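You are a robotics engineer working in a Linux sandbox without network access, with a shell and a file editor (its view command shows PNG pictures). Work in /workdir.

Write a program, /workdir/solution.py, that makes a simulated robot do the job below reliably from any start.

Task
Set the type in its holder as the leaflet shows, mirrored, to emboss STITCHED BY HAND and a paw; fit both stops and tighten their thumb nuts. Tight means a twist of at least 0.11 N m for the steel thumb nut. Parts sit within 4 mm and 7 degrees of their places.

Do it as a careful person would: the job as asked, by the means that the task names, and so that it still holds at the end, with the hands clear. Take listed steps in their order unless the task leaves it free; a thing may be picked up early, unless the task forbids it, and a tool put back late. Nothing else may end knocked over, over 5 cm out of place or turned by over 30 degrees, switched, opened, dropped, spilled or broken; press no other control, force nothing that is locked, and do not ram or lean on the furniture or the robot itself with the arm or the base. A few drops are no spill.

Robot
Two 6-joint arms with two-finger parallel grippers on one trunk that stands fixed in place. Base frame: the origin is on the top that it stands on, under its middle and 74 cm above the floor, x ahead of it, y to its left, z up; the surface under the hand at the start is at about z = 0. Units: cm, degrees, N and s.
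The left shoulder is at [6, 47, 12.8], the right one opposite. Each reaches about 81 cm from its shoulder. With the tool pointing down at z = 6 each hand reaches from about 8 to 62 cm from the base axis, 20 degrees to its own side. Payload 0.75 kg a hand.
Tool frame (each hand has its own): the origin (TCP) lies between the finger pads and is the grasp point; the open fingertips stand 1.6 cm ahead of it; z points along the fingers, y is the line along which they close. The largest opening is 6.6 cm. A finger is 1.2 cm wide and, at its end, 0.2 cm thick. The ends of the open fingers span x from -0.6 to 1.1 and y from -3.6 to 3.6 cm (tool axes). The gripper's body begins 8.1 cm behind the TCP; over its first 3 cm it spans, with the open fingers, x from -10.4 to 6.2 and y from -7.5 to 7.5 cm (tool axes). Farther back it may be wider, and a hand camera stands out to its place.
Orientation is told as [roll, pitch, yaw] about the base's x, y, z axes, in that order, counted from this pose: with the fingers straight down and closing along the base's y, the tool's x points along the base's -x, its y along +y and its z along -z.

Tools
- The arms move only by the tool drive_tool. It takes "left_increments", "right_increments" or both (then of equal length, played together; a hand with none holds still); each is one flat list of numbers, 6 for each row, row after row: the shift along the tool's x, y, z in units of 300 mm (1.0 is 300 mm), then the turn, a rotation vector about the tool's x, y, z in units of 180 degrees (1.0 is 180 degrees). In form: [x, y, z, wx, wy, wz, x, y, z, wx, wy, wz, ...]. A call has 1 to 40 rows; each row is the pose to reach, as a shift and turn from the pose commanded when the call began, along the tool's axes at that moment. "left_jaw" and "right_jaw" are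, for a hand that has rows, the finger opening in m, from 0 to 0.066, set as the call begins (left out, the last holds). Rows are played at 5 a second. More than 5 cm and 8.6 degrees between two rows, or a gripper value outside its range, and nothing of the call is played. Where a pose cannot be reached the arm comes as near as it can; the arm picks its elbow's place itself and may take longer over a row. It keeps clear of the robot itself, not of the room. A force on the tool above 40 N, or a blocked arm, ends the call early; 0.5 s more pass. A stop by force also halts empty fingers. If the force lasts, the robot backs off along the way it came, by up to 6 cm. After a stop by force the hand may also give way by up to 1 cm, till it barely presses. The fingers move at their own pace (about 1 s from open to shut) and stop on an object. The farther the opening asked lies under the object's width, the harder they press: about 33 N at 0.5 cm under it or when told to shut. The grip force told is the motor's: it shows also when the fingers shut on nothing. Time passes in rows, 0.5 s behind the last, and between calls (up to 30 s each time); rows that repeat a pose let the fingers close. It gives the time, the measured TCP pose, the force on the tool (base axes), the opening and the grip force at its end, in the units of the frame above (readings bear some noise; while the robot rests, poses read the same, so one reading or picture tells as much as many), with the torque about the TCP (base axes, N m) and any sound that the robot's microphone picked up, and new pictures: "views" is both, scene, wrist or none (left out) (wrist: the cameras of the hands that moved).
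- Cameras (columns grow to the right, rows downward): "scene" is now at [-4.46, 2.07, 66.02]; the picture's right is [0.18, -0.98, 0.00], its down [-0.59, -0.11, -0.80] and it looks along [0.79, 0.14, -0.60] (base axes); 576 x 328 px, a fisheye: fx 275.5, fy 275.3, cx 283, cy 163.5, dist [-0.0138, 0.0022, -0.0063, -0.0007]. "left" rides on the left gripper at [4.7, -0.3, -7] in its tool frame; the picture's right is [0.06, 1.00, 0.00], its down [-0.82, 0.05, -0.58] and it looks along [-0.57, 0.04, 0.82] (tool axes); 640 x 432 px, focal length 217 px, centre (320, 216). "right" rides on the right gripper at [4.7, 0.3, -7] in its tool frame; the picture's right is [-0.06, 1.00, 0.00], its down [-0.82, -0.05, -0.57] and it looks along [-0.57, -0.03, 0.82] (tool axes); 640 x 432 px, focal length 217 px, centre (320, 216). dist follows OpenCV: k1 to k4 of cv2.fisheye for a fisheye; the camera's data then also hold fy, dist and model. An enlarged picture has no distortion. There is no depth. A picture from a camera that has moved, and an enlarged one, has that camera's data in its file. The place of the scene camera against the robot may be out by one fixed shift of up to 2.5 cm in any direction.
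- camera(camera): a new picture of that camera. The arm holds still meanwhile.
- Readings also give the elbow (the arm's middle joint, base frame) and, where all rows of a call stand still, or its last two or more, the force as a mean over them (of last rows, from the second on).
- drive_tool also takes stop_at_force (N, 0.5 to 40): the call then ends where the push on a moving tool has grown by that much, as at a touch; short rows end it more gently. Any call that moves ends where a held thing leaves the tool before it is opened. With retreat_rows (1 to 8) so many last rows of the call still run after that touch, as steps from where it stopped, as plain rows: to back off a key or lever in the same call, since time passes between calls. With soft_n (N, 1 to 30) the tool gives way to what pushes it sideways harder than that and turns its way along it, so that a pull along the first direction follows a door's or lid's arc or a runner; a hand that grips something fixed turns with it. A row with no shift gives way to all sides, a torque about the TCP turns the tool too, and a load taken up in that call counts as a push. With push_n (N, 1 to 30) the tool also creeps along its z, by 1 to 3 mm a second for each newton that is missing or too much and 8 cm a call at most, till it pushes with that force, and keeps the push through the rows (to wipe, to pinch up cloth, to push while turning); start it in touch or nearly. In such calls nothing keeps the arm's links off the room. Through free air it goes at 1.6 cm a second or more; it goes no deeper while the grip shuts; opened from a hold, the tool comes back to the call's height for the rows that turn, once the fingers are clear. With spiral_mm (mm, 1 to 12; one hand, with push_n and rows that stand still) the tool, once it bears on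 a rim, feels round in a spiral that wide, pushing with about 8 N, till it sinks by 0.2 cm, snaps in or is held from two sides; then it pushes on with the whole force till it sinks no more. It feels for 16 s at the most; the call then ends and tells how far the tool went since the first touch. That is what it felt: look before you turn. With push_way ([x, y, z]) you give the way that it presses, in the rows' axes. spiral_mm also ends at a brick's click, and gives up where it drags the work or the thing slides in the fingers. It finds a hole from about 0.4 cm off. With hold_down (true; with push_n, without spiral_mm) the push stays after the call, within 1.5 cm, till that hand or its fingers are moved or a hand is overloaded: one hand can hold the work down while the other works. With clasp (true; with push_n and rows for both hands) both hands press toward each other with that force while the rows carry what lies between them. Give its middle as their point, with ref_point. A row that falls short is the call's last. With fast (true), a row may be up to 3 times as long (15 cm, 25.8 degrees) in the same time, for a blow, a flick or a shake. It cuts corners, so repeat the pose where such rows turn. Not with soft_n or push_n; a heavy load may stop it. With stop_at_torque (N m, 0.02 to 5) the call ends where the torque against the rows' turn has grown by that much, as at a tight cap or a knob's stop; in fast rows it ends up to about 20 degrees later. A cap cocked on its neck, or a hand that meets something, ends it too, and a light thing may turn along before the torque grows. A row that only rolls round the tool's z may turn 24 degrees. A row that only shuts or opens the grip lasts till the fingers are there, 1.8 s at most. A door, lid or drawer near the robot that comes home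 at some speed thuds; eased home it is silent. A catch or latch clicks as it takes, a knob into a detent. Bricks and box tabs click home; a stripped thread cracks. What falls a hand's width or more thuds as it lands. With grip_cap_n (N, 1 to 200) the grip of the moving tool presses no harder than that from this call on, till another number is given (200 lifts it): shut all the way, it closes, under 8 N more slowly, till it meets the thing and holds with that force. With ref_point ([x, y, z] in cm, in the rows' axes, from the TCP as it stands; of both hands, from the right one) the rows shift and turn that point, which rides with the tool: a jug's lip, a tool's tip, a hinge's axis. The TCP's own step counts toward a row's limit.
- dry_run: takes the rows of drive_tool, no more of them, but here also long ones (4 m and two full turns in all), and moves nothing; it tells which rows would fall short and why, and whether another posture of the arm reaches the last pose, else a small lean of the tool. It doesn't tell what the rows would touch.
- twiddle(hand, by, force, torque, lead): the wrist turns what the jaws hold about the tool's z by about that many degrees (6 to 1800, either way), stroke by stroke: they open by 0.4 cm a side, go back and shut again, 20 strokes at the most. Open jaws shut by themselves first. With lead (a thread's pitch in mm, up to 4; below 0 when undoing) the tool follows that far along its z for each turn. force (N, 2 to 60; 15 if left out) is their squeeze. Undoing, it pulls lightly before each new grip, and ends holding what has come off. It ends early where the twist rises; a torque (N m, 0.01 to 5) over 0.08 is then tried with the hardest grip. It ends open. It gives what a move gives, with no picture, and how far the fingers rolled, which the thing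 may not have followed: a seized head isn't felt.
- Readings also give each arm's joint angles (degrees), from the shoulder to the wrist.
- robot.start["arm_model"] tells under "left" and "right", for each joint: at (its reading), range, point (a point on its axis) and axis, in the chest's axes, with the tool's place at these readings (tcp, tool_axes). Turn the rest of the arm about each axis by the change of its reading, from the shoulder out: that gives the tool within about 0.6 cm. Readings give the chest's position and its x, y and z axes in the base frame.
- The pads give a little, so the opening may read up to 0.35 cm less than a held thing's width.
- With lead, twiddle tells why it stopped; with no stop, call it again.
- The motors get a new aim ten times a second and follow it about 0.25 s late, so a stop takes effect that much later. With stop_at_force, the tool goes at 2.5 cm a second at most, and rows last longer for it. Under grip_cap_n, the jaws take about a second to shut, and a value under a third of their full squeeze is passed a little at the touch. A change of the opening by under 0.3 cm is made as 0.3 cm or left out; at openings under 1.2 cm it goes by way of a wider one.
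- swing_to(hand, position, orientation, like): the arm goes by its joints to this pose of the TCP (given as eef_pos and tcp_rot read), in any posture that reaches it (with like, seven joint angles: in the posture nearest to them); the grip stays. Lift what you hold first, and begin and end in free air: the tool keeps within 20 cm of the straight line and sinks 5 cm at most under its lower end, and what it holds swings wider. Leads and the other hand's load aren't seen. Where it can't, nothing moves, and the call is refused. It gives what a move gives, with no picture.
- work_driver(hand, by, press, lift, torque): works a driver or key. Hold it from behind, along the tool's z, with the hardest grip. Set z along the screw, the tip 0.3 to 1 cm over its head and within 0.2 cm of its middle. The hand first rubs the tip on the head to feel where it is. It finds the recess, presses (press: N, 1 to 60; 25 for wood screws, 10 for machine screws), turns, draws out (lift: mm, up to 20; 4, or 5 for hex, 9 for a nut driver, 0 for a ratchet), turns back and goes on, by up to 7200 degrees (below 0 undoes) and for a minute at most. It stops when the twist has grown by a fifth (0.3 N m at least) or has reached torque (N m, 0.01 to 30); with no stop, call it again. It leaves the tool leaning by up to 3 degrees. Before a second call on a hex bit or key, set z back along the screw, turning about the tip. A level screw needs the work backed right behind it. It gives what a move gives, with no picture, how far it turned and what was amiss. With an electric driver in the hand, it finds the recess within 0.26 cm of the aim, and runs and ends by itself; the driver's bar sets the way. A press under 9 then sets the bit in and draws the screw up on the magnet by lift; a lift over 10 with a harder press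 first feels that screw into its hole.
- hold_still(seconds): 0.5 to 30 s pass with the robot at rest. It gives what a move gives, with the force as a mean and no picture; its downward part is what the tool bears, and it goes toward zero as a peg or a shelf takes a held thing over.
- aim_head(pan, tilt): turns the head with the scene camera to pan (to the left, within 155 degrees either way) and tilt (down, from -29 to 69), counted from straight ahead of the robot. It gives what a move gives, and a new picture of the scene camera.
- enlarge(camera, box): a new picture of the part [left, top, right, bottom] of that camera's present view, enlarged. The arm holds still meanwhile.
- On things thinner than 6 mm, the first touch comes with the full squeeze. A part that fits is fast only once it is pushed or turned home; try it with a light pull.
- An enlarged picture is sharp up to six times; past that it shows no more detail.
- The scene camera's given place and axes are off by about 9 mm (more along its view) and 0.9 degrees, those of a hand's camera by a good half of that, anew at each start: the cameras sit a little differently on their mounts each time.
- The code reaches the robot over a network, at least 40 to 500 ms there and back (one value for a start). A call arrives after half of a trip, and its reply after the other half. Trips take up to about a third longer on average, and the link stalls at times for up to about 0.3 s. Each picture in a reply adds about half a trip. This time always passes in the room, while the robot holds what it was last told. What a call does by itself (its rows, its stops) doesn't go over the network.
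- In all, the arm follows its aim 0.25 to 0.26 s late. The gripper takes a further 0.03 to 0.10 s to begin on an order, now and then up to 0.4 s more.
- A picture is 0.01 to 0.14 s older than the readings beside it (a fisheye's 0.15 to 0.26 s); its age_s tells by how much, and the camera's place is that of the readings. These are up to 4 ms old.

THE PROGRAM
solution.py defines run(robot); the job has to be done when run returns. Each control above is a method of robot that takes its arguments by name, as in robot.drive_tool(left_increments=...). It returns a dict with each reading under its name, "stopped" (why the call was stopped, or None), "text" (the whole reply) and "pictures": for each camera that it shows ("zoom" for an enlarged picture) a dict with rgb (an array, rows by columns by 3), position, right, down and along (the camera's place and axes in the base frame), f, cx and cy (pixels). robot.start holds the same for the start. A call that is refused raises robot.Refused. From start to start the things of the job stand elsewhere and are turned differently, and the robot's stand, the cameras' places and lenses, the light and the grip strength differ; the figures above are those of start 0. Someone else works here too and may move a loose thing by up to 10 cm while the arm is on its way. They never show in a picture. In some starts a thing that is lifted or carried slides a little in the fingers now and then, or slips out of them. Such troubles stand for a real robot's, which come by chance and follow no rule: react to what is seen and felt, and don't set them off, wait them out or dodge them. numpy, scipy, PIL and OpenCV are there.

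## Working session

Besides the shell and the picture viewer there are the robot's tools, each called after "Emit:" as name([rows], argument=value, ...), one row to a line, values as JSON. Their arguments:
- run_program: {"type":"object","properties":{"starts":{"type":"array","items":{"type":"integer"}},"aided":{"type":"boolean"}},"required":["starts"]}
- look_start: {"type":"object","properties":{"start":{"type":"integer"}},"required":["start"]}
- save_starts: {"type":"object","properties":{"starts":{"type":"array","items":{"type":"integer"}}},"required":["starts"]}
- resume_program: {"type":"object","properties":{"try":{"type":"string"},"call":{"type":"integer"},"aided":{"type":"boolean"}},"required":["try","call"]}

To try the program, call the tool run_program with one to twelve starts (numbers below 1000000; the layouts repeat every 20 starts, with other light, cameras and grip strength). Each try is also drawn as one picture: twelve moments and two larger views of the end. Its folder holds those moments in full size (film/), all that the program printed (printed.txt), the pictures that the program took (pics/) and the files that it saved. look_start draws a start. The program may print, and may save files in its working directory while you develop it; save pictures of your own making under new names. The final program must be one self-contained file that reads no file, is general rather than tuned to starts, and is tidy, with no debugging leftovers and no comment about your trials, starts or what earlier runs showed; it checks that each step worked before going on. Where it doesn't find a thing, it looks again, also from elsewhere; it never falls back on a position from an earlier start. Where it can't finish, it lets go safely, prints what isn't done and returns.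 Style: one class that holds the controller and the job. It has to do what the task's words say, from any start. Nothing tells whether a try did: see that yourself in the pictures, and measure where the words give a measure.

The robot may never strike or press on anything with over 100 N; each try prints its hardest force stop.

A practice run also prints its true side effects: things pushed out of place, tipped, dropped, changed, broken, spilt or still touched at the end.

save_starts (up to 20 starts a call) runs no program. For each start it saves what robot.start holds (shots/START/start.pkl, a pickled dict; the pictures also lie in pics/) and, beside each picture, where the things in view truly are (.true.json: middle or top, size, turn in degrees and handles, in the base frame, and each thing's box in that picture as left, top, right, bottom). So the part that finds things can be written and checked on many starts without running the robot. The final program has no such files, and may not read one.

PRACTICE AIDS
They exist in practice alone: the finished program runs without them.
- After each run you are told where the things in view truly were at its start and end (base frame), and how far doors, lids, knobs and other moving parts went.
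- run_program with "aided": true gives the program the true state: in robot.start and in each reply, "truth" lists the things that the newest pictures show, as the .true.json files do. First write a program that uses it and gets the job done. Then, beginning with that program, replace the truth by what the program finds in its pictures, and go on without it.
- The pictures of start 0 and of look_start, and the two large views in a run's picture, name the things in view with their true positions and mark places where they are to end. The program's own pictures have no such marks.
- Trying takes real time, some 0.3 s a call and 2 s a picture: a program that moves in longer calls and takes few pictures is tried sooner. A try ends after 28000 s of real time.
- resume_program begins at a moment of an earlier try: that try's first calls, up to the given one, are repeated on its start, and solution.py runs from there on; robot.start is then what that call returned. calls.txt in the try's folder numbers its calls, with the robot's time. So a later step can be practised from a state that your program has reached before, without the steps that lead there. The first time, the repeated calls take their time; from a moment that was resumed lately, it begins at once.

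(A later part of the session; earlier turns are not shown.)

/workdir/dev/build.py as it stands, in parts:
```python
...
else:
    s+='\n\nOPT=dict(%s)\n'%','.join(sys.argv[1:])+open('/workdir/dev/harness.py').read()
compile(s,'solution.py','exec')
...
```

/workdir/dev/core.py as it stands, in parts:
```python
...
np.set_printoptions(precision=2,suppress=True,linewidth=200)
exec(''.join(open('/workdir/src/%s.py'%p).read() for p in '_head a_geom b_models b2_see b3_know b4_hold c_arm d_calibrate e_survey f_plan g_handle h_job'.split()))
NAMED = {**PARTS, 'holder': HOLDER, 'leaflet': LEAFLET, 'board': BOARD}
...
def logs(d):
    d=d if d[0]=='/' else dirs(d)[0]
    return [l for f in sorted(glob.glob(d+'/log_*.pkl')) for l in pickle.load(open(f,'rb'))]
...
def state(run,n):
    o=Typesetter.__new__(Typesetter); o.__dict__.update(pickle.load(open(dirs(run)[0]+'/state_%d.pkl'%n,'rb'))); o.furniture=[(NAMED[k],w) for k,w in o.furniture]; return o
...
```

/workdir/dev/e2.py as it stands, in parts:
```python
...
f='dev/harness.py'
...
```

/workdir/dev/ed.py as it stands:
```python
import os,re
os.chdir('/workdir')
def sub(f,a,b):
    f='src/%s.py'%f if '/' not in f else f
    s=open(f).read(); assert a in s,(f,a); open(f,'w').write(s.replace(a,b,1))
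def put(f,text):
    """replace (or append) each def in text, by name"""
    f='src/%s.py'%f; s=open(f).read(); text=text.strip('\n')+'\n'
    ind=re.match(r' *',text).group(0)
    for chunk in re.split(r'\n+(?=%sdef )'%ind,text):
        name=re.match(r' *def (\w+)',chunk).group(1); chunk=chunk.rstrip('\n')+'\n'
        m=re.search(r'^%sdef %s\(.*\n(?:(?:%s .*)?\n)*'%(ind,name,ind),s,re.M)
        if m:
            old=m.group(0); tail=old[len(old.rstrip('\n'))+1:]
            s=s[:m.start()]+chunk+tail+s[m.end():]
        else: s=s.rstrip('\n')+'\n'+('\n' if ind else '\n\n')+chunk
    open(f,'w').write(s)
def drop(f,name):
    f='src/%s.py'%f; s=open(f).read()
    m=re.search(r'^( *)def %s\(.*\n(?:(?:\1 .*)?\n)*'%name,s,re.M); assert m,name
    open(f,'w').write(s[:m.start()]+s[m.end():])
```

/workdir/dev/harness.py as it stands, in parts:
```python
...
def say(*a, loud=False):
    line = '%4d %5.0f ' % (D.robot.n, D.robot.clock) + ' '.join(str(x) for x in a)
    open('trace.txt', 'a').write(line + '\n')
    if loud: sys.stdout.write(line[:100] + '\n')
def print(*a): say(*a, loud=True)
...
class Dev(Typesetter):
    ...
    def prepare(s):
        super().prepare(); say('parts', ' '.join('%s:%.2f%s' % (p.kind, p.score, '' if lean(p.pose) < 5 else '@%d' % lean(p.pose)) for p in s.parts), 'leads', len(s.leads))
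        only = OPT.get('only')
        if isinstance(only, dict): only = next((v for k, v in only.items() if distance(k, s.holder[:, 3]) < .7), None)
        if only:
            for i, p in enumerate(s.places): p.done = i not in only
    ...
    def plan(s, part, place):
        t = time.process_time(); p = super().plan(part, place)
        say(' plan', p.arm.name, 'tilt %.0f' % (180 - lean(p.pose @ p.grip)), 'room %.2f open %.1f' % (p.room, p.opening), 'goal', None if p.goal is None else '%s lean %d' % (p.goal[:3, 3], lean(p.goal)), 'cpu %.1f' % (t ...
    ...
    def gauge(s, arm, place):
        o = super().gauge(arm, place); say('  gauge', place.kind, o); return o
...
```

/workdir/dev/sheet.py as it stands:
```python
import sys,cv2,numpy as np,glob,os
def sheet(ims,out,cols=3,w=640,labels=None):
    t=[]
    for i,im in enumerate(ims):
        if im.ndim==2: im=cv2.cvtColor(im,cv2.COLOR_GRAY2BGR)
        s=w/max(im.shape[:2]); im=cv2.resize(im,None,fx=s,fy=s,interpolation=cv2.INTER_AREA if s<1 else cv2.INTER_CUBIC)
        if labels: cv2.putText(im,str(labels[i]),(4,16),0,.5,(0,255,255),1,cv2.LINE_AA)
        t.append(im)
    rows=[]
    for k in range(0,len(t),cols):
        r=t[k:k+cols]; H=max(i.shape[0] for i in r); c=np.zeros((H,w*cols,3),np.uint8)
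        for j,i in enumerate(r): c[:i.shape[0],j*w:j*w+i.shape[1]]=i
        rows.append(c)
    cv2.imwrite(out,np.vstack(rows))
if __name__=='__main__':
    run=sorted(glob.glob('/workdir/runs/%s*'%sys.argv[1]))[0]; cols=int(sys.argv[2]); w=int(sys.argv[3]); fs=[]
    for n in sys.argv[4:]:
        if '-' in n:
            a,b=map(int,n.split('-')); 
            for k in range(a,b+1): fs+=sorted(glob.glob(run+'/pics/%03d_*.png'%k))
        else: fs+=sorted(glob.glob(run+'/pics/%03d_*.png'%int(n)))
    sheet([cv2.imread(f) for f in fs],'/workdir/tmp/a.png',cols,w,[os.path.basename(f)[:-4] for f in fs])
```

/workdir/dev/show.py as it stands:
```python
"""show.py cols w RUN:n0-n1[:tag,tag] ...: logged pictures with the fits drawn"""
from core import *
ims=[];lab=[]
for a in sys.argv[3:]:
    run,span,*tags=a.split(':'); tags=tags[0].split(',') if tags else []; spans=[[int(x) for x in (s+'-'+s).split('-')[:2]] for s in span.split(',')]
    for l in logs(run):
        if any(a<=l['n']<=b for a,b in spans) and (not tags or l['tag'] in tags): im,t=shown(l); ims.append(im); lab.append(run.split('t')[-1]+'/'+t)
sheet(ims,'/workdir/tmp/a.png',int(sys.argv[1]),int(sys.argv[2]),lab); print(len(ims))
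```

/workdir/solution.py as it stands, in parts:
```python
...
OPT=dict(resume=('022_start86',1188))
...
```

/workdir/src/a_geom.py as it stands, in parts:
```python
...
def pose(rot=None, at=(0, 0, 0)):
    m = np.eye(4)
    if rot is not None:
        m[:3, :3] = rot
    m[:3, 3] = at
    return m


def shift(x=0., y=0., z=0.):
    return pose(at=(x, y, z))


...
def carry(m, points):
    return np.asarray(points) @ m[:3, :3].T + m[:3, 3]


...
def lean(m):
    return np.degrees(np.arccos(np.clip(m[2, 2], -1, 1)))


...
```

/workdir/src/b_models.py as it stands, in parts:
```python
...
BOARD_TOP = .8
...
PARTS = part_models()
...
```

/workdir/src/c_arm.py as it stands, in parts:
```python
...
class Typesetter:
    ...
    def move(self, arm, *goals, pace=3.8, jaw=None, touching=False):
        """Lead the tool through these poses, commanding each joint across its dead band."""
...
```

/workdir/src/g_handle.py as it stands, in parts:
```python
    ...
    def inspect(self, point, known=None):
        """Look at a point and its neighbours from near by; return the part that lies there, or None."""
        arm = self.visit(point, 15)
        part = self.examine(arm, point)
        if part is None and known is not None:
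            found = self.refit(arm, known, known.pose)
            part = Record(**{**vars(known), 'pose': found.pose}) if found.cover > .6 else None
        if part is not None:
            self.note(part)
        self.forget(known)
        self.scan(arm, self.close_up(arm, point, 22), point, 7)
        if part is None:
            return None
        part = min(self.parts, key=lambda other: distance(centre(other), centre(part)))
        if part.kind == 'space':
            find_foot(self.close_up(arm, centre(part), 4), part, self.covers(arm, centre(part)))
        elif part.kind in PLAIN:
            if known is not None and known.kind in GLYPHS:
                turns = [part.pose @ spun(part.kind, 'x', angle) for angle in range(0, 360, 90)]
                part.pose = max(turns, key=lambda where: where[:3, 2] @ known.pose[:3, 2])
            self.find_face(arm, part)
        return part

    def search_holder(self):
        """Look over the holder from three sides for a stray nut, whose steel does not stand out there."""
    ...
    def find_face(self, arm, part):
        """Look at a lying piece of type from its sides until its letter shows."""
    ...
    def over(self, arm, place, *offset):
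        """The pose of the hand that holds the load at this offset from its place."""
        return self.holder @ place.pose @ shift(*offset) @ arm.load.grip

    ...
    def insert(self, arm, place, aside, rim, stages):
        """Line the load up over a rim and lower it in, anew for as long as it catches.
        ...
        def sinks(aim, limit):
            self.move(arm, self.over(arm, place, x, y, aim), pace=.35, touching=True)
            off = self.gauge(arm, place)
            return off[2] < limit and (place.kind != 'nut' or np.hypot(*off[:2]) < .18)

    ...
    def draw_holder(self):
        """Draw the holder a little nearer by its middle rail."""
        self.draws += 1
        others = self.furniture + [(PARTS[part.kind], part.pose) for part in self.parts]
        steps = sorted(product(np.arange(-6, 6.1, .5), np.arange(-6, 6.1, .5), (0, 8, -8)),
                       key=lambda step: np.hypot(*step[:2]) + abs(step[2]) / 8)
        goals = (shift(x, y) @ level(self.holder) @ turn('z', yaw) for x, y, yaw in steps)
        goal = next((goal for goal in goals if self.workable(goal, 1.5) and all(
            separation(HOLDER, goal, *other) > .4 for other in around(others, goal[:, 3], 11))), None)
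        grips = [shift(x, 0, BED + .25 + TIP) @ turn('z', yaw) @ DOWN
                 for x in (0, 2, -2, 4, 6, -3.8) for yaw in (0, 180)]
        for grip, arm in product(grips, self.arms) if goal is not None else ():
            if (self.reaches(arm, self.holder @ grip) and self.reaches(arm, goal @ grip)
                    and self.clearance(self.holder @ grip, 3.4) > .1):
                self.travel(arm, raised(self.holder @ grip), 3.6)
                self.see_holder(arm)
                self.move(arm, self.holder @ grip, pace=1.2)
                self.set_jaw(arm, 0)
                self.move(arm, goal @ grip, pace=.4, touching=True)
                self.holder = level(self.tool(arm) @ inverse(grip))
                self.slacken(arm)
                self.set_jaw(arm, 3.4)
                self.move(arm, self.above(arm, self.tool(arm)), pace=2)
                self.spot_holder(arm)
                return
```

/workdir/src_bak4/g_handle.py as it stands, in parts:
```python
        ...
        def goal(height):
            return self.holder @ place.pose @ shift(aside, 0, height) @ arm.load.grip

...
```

```bash
cd /workdir && rm -rf runs/023_*/pics; grep -vE 'fitted [A-Zps]' runs/023_start86/trace.txt | cut -c1-150 | head -50; sed -n 1186,1192p runs/023_start86/calls.txt;  python dev/show.py 5 320 023_start86:1188-1345:see_fitted,search_holder,refit,see_load
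```

```text
1207  1674   spot [32.11  1.31] -10 [ 0.53  0.13 -0.09  0.17 -0.22  4.48]
1238  1728   spot [30.98  0.21] -15 [ 0.28 -0.39  0.    0.    0.   -1.82]
1285  1804 parts  leads 0
1285  1804 == advance nut
1299  1823  fitted nut None c0.19
1299  1823 Setback: the nut is not to be seen on its stud
1305  1833   spot [31.52  1.05] -12 [ 0.1   0.01 -0.08  0.36 -0.17  0.  ]
1308  1837   examine [21.16 11.39  1.4 ] None
1309  1837   examine [23.7  11.43  1.4 ] None
1309  1837  look_round [24.03  0.25  5.94] leads 2
1357  1882  fitted nut [-0.01  0.05  0.11  0.25  0.06 -0.37] c0.84
1359  1882  fitted nut None c0.20
1362  1887  fitted nut None c0.19
1365  1890  fitted nut None c0.22
1365  1890 review wrong ['nut']
1368  1892 search_holder [(array([24.5 , -0.04,  2.9 ]), 43)]
1368  1892 == advance nut
1371  1902   examine [24.5  -0.04  2.9 ] None
1373  1902  inspect nut -> nut 0.75 lean 42 [24.58 -0.12  2.89]
1373  1902  plan right tilt 5 room 0.36 open 3.2 goal [14. -6.  0.] lean 0 cpu 0.6
1378  1911   settle 1 [0.19 0.06 0.01] [ 0.   -0.09 -0.16]
1387  1928 == advance nut
1389  1933   examine [14.12 -5.93  0.63] nut 1.18 lean 0 rests 1 [14.15 -6.1   0.63]
1390  1933  inspect nut -> nut 1.18 lean 0 [14.15 -6.1   0.63]
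1390  1933  plan right tilt 1 room 0.36 open 3.2 goal None cpu 0.4
1395  1944   settle 1 [-0.16 -0.08 -0.05] [0.06 0.1  0.07]
1402  1963   gauge nut [ 0.28 -0.04  3.81]
1405  1965   gauge nut [-0.13 -0.11  2.67]
1408  1968   gauge nut [ 0.24 -0.15  1.4 ]
1411  1970   gauge nut [ 0.01 -0.02  1.36]
1414  1973   gauge nut [-0.01  0.04  0.67]
1417  1981 == advance nut
1431  2001  fitted nut [ 0.01 -0.02  0.54  0.34  0.1  -0.01] c0.82
1433  2006   settle 1 [-0.01  0.1  -0.09] [-0.05  0.06 -0.1 ]
1451  2026   stroke 0.036 fr 0.038 grip 31 gap 1.88 [23.93  0.49  4.36] over 0.79 [-0.06  0.02 -0.09] 7 2 6 1 -1 1 1 1 -1 5 6 0 9 6 7 5
1457  2034  fitted nut [-0.01 -0.08  0.48 -0.31  0.14  0.  ] c0.79
1460  2039   settle 2 [0.17 0.11 0.09] [-0.07  0.04 -0.  ]
1478  2060   stroke 0.040 fr 0.038 grip 31 gap 1.86 [23.87  0.74  4.18] over 0.83 [-0.13  0.12 -0.08] 4 7 3 4 4 6 6 1 4 3 1 5 5 10 6 8
1484  2067  fitted nut [-0.01 -0.01  0.33  0.18 -0.    0.05] c0.80
1487  2072   settle 2 [ 0.19 -0.06  0.12] [ 0.03 -0.04  0.  ]
1505  2093   stroke 0.024 fr 0.038 grip 31 gap 1.86 [23.88  0.71  4.17] over 0.69 [-0.07 -0.   -0.11] 8 6 5 0 6 2 2 -3 5 6 5 7 1 5 2 1
1511  2101  fitted nut [-0.02 -0.04  0.26  0.09  0.11  0.09] c0.79
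1516  2109   settle 4 [ 0.1   0.05 -0.16] [-0.02  0.03 -0.05]
1534  2129   stroke 0.014 fr 0.038 grip 31 gap 1.88 [23.84  0.89  4.03] over 0.56 [-0.11  0.13 -0.07] 3 1 7 0 5 3 5 5 -1 2 1 5 1 10 5 2
1540  2137  fitted nut [-0.   -0.03  0.15  0.08  0.23 -0.05] c0.81
1559  2160   stroke 0.022 fr 0.038 grip 31 gap 1.88 [23.84  0.86  3.86] over 0.36 [-0.02 -0.03 -0.11] 8 2 7 -3 4 2 -2 4 -1 1 7 5 2 5 8 5
1565  2168  fitted nut [-0.03 -0.03  0.07 -0.01  0.09 -0.01] c0.79
1578  2185   stroke 0.193 fr 0.038 grip 31 gap 1.88 [23.81  0.92  3.72] over 0.26 [ 0.02 -0.16 -0.05] 4 6 8 2 4 -1 1 20 .22 .27
1631  2234  fitted nut [ 0.    0.01  0.17 -0.32  0.25 -0.39] c0.87
1633  2234  fitted nut [-0.    0.02  0.15 -0.6   0.32  0.19] c0.81
1186 1647.3 s drive_tool
1187 1648.6 s drive_tool
1188 1650.2 s drive_tool
1189 1651.3 s swing_to
1190 1654.3 s swing_to
1191 1656.8 s drive_tool
1192 1658.3 s drive_tool
16
```

```bash
cd /workdir && python - <<'E'
import sys; sys.path.insert(0,'dev')
from ed import *
sub('dev/harness.py',"        super().prepare(); say(","        if OPT.get('resume'): return\n        super().prepare(); say(")
E
for x in "70 1090" "89 161" "89 218" "89 1039" "95 876" "86 479"; do set -- $x; echo "--- $1 @ $2"; awk -v n=$2 '$1>=n-30 && $1<=n' runs/022_start$1/trace.txt | grep -v ' late ' | tail -8 | cut -c1-150; done; echo; grep -E 'drawn|spot|stroke' runs/022_start70/trace.txt | cut -c1-130; grep -E 'drawn|spot' runs/022_start98/trace.txt | cut -c1-130; grep -E 'plan' runs/022_start98/trace.txt | awk '$NF>5' | cut -c1-130
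```

```text
--- 70 @ 1090
1062  1246   gauge nut [-0.2   0.04  1.56]
1065  1247   gauge nut [-0.08  0.09  1.51]
1069  1250   gauge nut [ 0.   -0.03  0.53]
1072  1256 == advance nut
1084  1269  fitted nut [-0.04  0.11  0.72  0.01  0.36 -0.03] c0.82
1089  1275   settle 4 [ 0.14  0.13 -0.25] [-0.14 -0.09  0.38]
1090  1276 Setback: the fingers did not close on the nut
--- 89 @ 161
 142   219   load [ 0.01 -0.02  0.25  0.6  -0.53 -0.19] c0.89 gap 1.40
 144   226   load [-0.01  0.02 -0.29  0.98  0.52 -0.02] c0.88 gap 1.39
 148   232 == advance S
 150   235   examine [15.99 -6.    1.27] S 1.14 lean 0 rests 1 [16.01 -6.02  1.22]
 151   235  inspect S -> S 1.14 lean 0 [16.01 -6.02  1.22]
 151   235  plan right tilt 0 room 0.36 open 3.2 goal None cpu 0.2
 158   247   load [-0.16  0.01 -0.01  0.2   0.5  -0.  ] c0.86 gap 1.89
 161   255 Setback: the holder is not where it was
--- 89 @ 218
 200   313   gauge S [-0.45 -0.    0.03]
 203   316   gauge S [-0.08  0.    0.1 ]
 207   320  fitted S [-0.14  0.01  0.04  0.08  0.58  0.22] c0.90
 207   320 == advance T
 210   333   examine [35.77 26.64  1.88] T 1.09 lean 0 rests 1 [35.37 26.6   1.89]
 211   333  inspect T -> T 1.09 lean 0 [35.37 26.6   1.89]
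 211   333  plan left tilt 0 room 0.36 open 2.7 goal [18.  6.  0.] lean 0 cpu 0.3
 218   349 Setback: the T is not to be seen in the fingers
--- 89 @ 1039
1024  1505   gauge stop [-0.04 -0.04  1.11]
1027  1508   gauge stop [-0.01 -0.05  0.12]
1031  1512  fitted stop [-0.   -0.08  0.11 -0.1   0.05  0.04] c0.89
1031  1512 == advance stop
1033  1517   examine [41.21 37.38  1.13] stop 0.91 lean 31 rests 0 [41.14 37.25  1.12]
1034  1517  inspect stop -> stop 0.91 lean 31 [41.14 37.25  1.12]
1034  1517  plan left tilt 32 room 0.22 open 2.7 goal None cpu 0.3
1039  1532 Setback: the fingers did not close on the stop
--- 95 @ 876
 861   886   gauge paw [-0.75 -0.01  0.73]
 864   887   gauge paw [-0.4  -0.22  4.12]
 867   889   gauge paw [-0.42 -0.22  2.83]
 870   890   gauge paw [-0.38 -0.3   1.1 ]
 873   891   gauge paw [-0.29 -0.19  1.32]
 874   893   touch: miss [ 0.03 -0.18  0.61] F [7.1, -12.8, -0.4]
 876   893   gauge paw [-0.48 -0.05  0.71]
 876   893 Setback: the paw does not go into its place
--- 86 @ 479
 464   685  fitted D [ 0.04 -0.    0.01 -0.2  -0.62 -0.25] c0.74
 468   695  fitted B [ 0.    0.01  0.07  0.19 -0.01  0.13] c0.89
 468   695 review wrong []
 468   695 == advance Y
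 471   702   examine [32.42 21.87  1.91] Y 1.15 lean 0 rests 1 [32.36 21.91  1.94]
 472   702  inspect Y -> Y 1.15 lean 0 [32.36 21.91  1.94]
 472   702  plan left tilt 0 room 0.36 open 2.7 goal [14.  6.  0.] lean 0 cpu 0.3
 479   713 Setback: the Y is not to be seen in the fingers

  17    16   late spot_holder [ 0.06 -0.02  0.08] elbow 59
  17    16   spot [37.98  4.57] 180 
  46    61   late spot_holder [0.06 0.04 0.09] elbow 55
  46    61   spot [37.22  3.22] 171 [ 0.34 -0.19  0.    0.    0.   -3.89]
 129   166   late spot_holder [-0.01 -0.    0.09] elbow 57
 129   166   spot [36.    5.89] 176 [-0.21 -0.05  0.    0.    0.    0.25]
 129   166 drawn [-1.62  2.89] -0.2
 223   340   spot [36.11  5.86] 175 [-0.12  0.01  0.    0.    0.   -0.14]
 802   980   spot [36.15  5.79] 175 [-0.17  0.1  -0.07  0.69  0.27 -0.22]
1096  1285   late spot_holder [0.   0.04 0.12] elbow 57
1096  1285   spot [35.98  5.94] 176 [-0.06  0.19  0.17  0.15  0.21  0.51]
1177  1343   stroke 0.033 fr 0.022 grip 33 gap 1.89 [42.88  3.32  4.36] over 1.11 [-0.1   0.   -0.12] 2 3 5 2 5 5 3 2 -1 3 3 5 2 5
1204  1370   stroke 0.022 fr 0.022 grip 33 gap 1.89 [42.88  3.39  4.39] over 1.16 [-0.08  0.09 -0.11] 3 2 0 5 3 1 4 3 1 4 -1 1 3 5
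1230  1396   stroke 0.029 fr 0.022 grip 33 gap 1.85 [42.82  3.63  4.17] over 0.89 [-0.09  0.03 -0.14] 4 4 4 5 3 6 1 -1 4 2 6 5 4 7
1257  1423   stroke 0.051 fr 0.022 grip 33 gap 1.87 [42.78  3.78  3.89] over 0.65 [-0.14  0.17 -0.12] 4 6 7 5 6 4 5 5 4 10 .8 .4 .
1283  1448   stroke 0.050 fr 0.022 grip 33 gap 1.89 [42.75  4.05  3.9 ] over 0.62 [-0.13  0.1  -0.09] 2 6 6 3 5 6 5 2 3 3 -1 4 9 8
1307  1472   stroke 0.189 fr 0.022 grip 32 gap 1.89 [42.67  4.33  3.79] over 0.53 [ 0.15 -0.23 -0.05] 6 3 4 4 9 2 1 10 .16 .22 .26
1395  1586   stroke 0.049 fr 0.016 grip 33 gap 1.89 [42.76  8.76  4.62] over 1.15 [ 0.03 -0.02 -0.13] 0 5 2 4 2 4 -2 8 6 5 -1 3 0 
1420  1612   stroke 0.025 fr 0.016 grip 33 gap 1.89 [42.76  8.8   4.27] over 0.81 [-0.02 -0.02 -0.12] 4 4 1 4 4 1 1 3 -2 -1 0 2 7 
1446  1637   stroke 0.042 fr 0.016 grip 33 gap 1.85 [42.71  8.89  4.13] over 0.65 [-0.06 -0.01 -0.11] 4 8 6 -1 1 -3 4 3 1 0 5 4 3 
1471  1662   stroke 0.028 fr 0.016 grip 33 gap 1.89 [42.66  8.98  3.93] over 0.47 [-0.09  0.03 -0.1 ] 2 5 4 3 7 -2 1 3 0 3 0 2 4 1
1499  1690   stroke 0.023 fr 0.016 grip 33 gap 1.89 [42.69  9.    4.02] over 0.55 [-0.04  0.   -0.13] 2 3 -1 2 -1 0 -3 0 0 5 2 0 7
1521  1712   stroke 0.193 fr 0.016 grip 33 gap 1.87 [42.64  9.04  4.1 ] over 0.62 [ 0.09 -0.03 -0.05] 1 1 6 4 4 -2 19 .23 .22
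  17    17   late spot_holder [ 0.02 -0.07  0.08] elbow 61
  17    17   spot [37.02 -0.11] 175 
  45    61   late spot_holder [0.09 0.01 0.01] elbow 55
  46    61   late spot_holder [0.1  0.02 0.02] elbow 55
  46    61   spot [37.06 -2.89] 172 [-0.05  2.16  0.    0.    0.   -2.41]
 125   174   late spot_holder [-0.03 -0.03  0.09] elbow 56
 125   174   spot [34.54  0.68] 177 [-0.34 -0.04  0.    0.    0.    0.37]
 125   174 drawn [-2.93  1.33] 0.8
 144   198   spot [34.63  0.83] 177 [-0.07 -0.16  0.    0.    0.    0.07]
 166   224   spot [34.58  0.81] 177 [ 0.05  0.03  0.    0.    0.   -0.11]
 686   823  plan left tilt 3 room 0.36 open 3.2 goal [14.68 22.    0.4 ] lean 90 cpu 49.6
 703   882  plan left tilt 3 room 0.31 open 3.2 goal [14.68 22.    0.4 ] lean 90 cpu 95.6
 721   932  plan left tilt 3 room 0.34 open 3.2 goal [14.68 22.    0.4 ] lean 90 cpu 103.4
```

```bash
cd /workdir && awk '$1>=675 && $1<=800' runs/022_start98/trace.txt | grep -vE ' late |gauge|fitted' | cut -c1-150 | head -36; echo; awk '$1>=775 && $1<=876' runs/022_start95/trace.txt | grep -vE ' late ' | cut -c1-110 | head -40; python dev/show.py 4 400 022_start89:160-161,216-218 022_start86:477-479 022_start95:872-876 022_start89:1033-1037
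```

```text
 682   820 == advance space
 684   823   examine [45.63 39.33  0.38] space 1.02 lean 89 rests 1 [45.76 39.12  0.3 ]
 686   823  inspect space -> space 1.02 lean 88 [45.74 39.13  0.25]
 686   823  plan left tilt 3 room 0.36 open 3.2 goal [14.68 22.    0.4 ] lean 90 cpu 49.6
 699   879 == advance space
 701   882   examine [13.68 22.05  0.51] space 1.07 lean 89 rests 1 [13.74 22.11  0.44]
 703   882  inspect space -> space 1.07 lean 88 [13.72 22.15  0.4 ]
 703   882  plan left tilt 3 room 0.31 open 3.2 goal [14.68 22.    0.4 ] lean 90 cpu 95.6
 708   919   settle 1 [0.22 0.2  0.01] [-0.08  0.09 -0.11]
 717   930 == advance space
 719   932   examine [13.68 21.98  0.42] space 1.05 lean 89 rests 1 [13.66 22.1   0.45]
 721   932  inspect space -> space 1.05 lean 88 [13.63 22.03  0.44]
 721   932  plan left tilt 3 room 0.34 open 3.2 goal [14.68 22.    0.4 ] lean 90 cpu 103.4
 728   972   load [ 0.24  0.    0.08 -0.19 -0.88 -2.06] c0.74 gap 1.92
 734   980 == advance space
 736   982   examine [13.76 21.94  0.5 ] space 1.06 lean 89 rests 1 [13.83 22.03  0.47]
 738   982  inspect space -> space 1.06 lean 88 [13.84 22.    0.49]
 738   982  plan left tilt 43 room 0.24 open 2.8 goal [14. 22.  0.] lean 0 cpu 0.4
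 744   996   settle 2 [-0.16 -0.12 -0.15] [-0.09 -0.11 -0.07]
 747   999   load [-0.13  0.08 -0.21  1.94 -0.84 -0.87] c0.65 gap 1.92
 754  1016 == advance space
 756  1020   examine [13.85 21.84  1.02] space 1.13 lean 2 rests 1 [14.06 22.01  0.94]
 758  1020  inspect space -> space 1.13 lean 3 [14.09 21.99  1.02]
 758  1020  plan left tilt 4 room 0.36 open 3.2 goal None cpu 0.3
 783  1044   holder [-0.18  0.03  0.06  0.35  1.55  0.04] c0.74 z 0.04 lean 0.1
 784  1044 == advance H
 787  1051   examine [ 45.15 -17.71   1.93] H 1.14 lean 0 rests 1 [ 45.06 -17.48   1.89]
 788  1051  inspect H -> H 1.14 lean 0 [ 45.06 -17.48   1.89]
 788  1051  plan right tilt 0 room 0.24 open 2.8 goal None cpu 0.3

 784   847   gauge paw [-0.66 -0.02  4.53]
 787   848   gauge paw [-0.37 -0.2   2.06]
 790   850   gauge paw [-0.31 -0.06  0.95]
 793   851   holder [ 0.   -0.01 -0.38  0.29 -0.05 -0.02] c0.75 z -0.13 lean 0.0
 793   851   gauge paw [-0.34 -0.01  1.54]
 794   853   touch: miss [0.19 0.02 0.48] F [7.2, -13.1, -0.3]
 796   853   gauge paw [-0.69  0.03  0.39]
 799   855   gauge paw [-0.58  0.08  3.33]
 802   856   gauge paw [-0.36 -0.05  2.19]
 805   858   gauge paw [-0.58  0.08  1.31]
 808   859   gauge paw [-0.59  0.06  1.37]
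 809   861   touch: miss [ 0.02 -0.09  0.74] F [11.6, -19.7, 2.2]
 811   861   gauge paw [-0.53  0.12  0.8 ]
 814   862   gauge paw [-0.4   0.04  3.71]
 817   864   gauge paw [-0.53  0.11  2.82]
 820   865   gauge paw [-0.62  0.06  1.31]
 823   866   gauge paw [-0.46  0.06  1.58]
 826   867   gauge paw [-0.31  0.06  1.41]
 830   870   gauge paw [-0.48  0.01  0.41]
 833   872   gauge paw [-0.4  -0.03  3.11]
 836   873   gauge paw [-0.6  -0.01  2.97]
 839   874   gauge paw [-0.44 -0.2   1.07]
 842   876   gauge paw [-0.38 -0.14  1.08]
 845   877   gauge paw [-0.42 -0.07  1.09]
 847   879   touch: miss [-0.   -0.04  0.77] F [11.5, -19.5, 2.7]
 849   879   gauge paw [-0.55  0.13  0.82]
 852   881   gauge paw [-0.72  0.09  3.86]
 855   882   gauge paw [-0.67  0.05  2.95]
 858   884   gauge paw [-0.52 -0.1   0.73]
 859   886   touch: miss [ 0.16 -0.05  0.65] F [9.7, -17.3, -0.5]
 861   886   gauge paw [-0.75 -0.01  0.73]
 864   887   gauge paw [-0.4  -0.22  4.12]
 867   889   gauge paw [-0.42 -0.22  2.83]
 870   890   gauge paw [-0.38 -0.3   1.1 ]
 873   891   gauge paw [-0.29 -0.19  1.32]
 874   893   touch: miss [ 0.03 -0.18  0.61] F [7.1, -12.8, -0.4]
 876   893   gauge paw [-0.48 -0.05  0.71]
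 876   893 Setback: the paw does not go into its place
11
```

View /workdir/tmp/a.png

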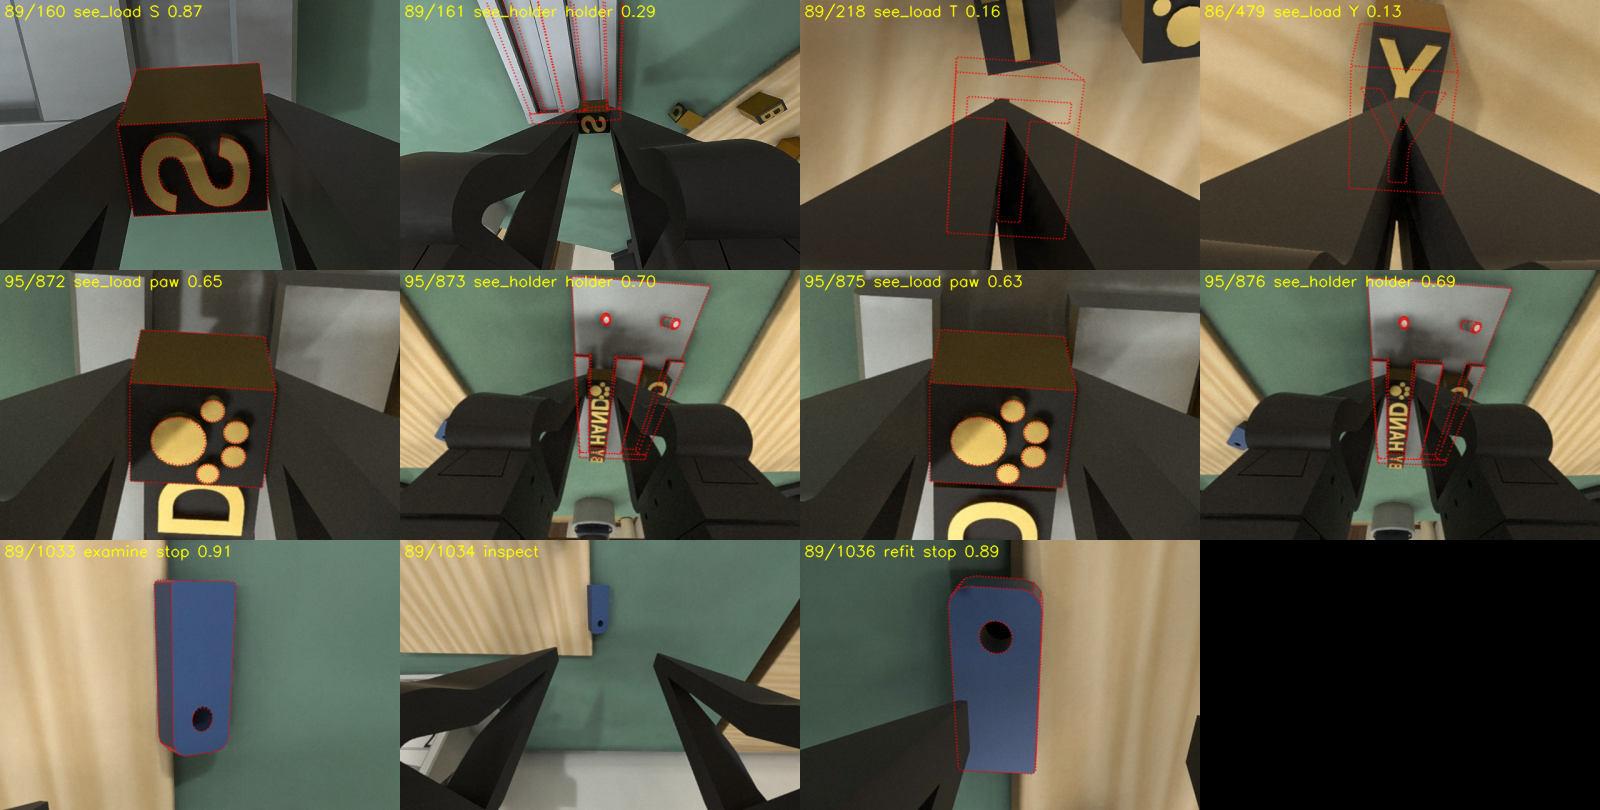

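```bash
cd /workdir && grep -H 'drawn' runs/0{19,21,22}_*/trace.txt | cut -c6-100; cd dev && cat > /tmp/e3.py <<'E'
from ed import *
put('b3_know','''
def grounded(part):
    """A part's pose with its lowest corner on the mat or on a board, if it is about at that height."""
    foot = carry(part.pose, PARTS[part.kind].corners)[:, 2].min()
    return shift(z=(BOARD_TOP * (foot > BOARD_TOP / 2) - foot) * (foot < 1.15)) @ part.pose
''')
sub('g_handle','''            self.find_face(arm, part)
        return part
''','''            self.find_face(arm, part)
        part.pose = grounded(part)
        return part
''')
sub('g_handle','''            self.move(arm, self.over(arm, place, x, y, aim), pace=.35, touching=True)
            off = self.gauge(arm, place)
''','''            for lower in (0, .25):
                self.move(arm, self.over(arm, place, x, y, aim - lower), pace=.35, touching=True)
                off = self.gauge(arm, place)
                if not limit < off[2] < rim - .2:
                    break
''')
sub('g_handle','key=lambda step: np.hypot(*step[:2]) + abs(step[2]) / 8)','key=lambda step: np.linalg.norm(np.divide(step, (1, 1, 5))))')
E
PYTHONPATH=. python /tmp/e3.py; cd ..; cat > dev/t4.py <<'E'
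from core import *
for run,n,m in (('022_start98',682,686),('022_start98',699,703),('022_start98',717,721),('021_start61',667,671),('021_start81',712,716),('021_start81',753,757)):
    o=state(run,n); l=[l for l in logs(run) if l['n']==m][0]
    part=[p for p in o.parts if p.kind=='space'][0]; part.pose=max(l['fits'],key=lambda f:f[3])[2]; part.pose=grounded(part)
    t=time.time()
    try:
        p=o.plan(part,o.places[10]); print(run,'%.2f'%p.room,'tilt %.0f'%(180-lean(p.pose@p.grip)),p.grip[:3,3],p.goal[:3,3],round(lean(p.goal)),'%.1fs'%(time.time()-t),flush=True)
    except RuntimeError as e: print(e,time.time()-t)
E
python dev/t4.py
```

```text
019_start49/trace.txt: 133   156 drawn [-0.57  2.24] -0.4
019_start50/trace.txt: 135   191 drawn [-2.02  2.55] 0.2
019_start51/trace.txt: 128   185 drawn [ 0.08 -0.6 ] 1.4
019_start51/trace.txt: 140   204 drawn [-0.24 -0.57] 0.4
019_start57/trace.txt: 133   156 drawn [-0.78 -0.87] -0.1
019_start58/trace.txt: 131   165 drawn [-2.98  1.24] 0.6
019_start58/trace.txt:1194  1305 drawn [0. 0.] 0.0
019_start58/trace.txt:1194  1305 drawn [0. 0.] 0.0
019_start58/trace.txt:1194  1305 drawn [0. 0.] 0.0
019_start58/trace.txt:1194  1305 drawn [0. 0.] 0.0
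021_start69/trace.txt: 131   149 drawn [-0.63  1.24] 8.2
021_start70/trace.txt: 129   166 drawn [-1.68  2.9 ] 0.3
021_start70/trace.txt:1322  1525 drawn [0. 0.] 0.0
021_start70/trace.txt:1322  1525 drawn [0. 0.] 0.0
021_start70/trace.txt:1322  1525 drawn [0. 0.] 0.0
021_start70/trace.txt:1322  1525 drawn [0. 0.] 0.0
021_start71/trace.txt: 126   142 drawn [-0.03 -0.52] 1.1
021_start71/trace.txt: 138   158 drawn [-0.24 -0.98] 0.0
021_start77/trace.txt: 133   182 drawn [-1.02 -1.19] -0.4
021_start78/trace.txt: 126   160 drawn [-3.08  1.5 ] 0.6
021_start78/trace.txt:1007  1090 drawn [0. 0.] 0.0
021_start78/trace.txt:1007  1090 drawn [0. 0.] 0.0
021_start78/trace.txt:1007  1090 drawn [0. 0.] 0.0
021_start78/trace.txt:1007  1090 drawn [0. 0.] 0.0
022_start70/trace.txt: 129   166 drawn [-1.62  2.89] -0.2
022_start87/trace.txt: 124   140 drawn [-0.23 -0.52] -0.1
022_start89/trace.txt: 131   198 drawn [-0.55  1.21] 7.7
022_start98/trace.txt: 125   174 drawn [-2.93  1.33] 0.8
022_start98 0.23 tilt 43 [ 1.14 -0.    2.43] [14. 22.  0.] 0 0.4s
022_start98 0.23 tilt 43 [ 1.15 -0.    2.42] [14. 22.  0.] 0 0.3s
022_start98 0.23 tilt 43 [ 1.14 -0.    2.43] [14. 22.  0.] 0 0.3s
021_start61 0.24 tilt 1 [1.83 0.33 0.95] [32.   34.68  1.2 ] 90 3.3s
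021_start81 0.31 tilt 1 [ 1.8  -0.81  0.95] [30.   34.68  1.2 ] 90 9.4s
021_start81 0.00 tilt 43 [ 1.18 -0.   -0.5 ] [30.59 34.34  1.2 ] 90 9.4s
```

```bash
cd /workdir; ls; ls runs | tail -30; wc -l src/*; cat dev/build.py; du -sh runs; df -h . | tail -1
```

```text
dev
pics
runs
shots
solution.py
src
src_bak4
src_bak5
src_bak6
src_bak7
start0
tmp
019_start54
019_start56
019_start57
019_start58
020_start41
021_start61
021_start63
021_start68
021_start69
021_start70
021_start71
021_start73
021_start75
021_start77
021_start78
021_start81
021_start88
022_start70
022_start82
022_start84
022_start85
022_start86
022_start87
022_start89
022_start92
022_start94
022_start95
022_start98
022_start99
023_start86
   15 src/_head.py
  259 src/a_geom.py
   75 src/b2_see.py
  220 src/b3_know.py
   64 src/b4_hold.py
  107 src/b_models.py
  256 src/c_arm.py
   85 src/d_calibrate.py
  100 src/e_survey.py
  106 src/f_plan.py
  371 src/g_handle.py
  160 src/h_job.py
 1818 total
import sys
parts='_head a_geom b_models b2_see b3_know b4_hold c_arm d_calibrate e_survey f_plan g_handle h_job'.split()
s=''.join(open('/workdir/src/%s.py'%p).read() for p in parts)
if len(sys.argv)>1 and sys.argv[1]=='final':
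    s+='\n\ndef run(robot):\n    Typesetter(robot).run()\n'
else:
    s+='\n\nOPT=dict(%s)\n'%','.join(sys.argv[1:])+open('/workdir/dev/harness.py').read()
compile(s,'solution.py','exec')
open('/workdir/solution.py','w').write(s)
1.9G	runs
/dev/vda        252G  3.5G   78G   5% /
```

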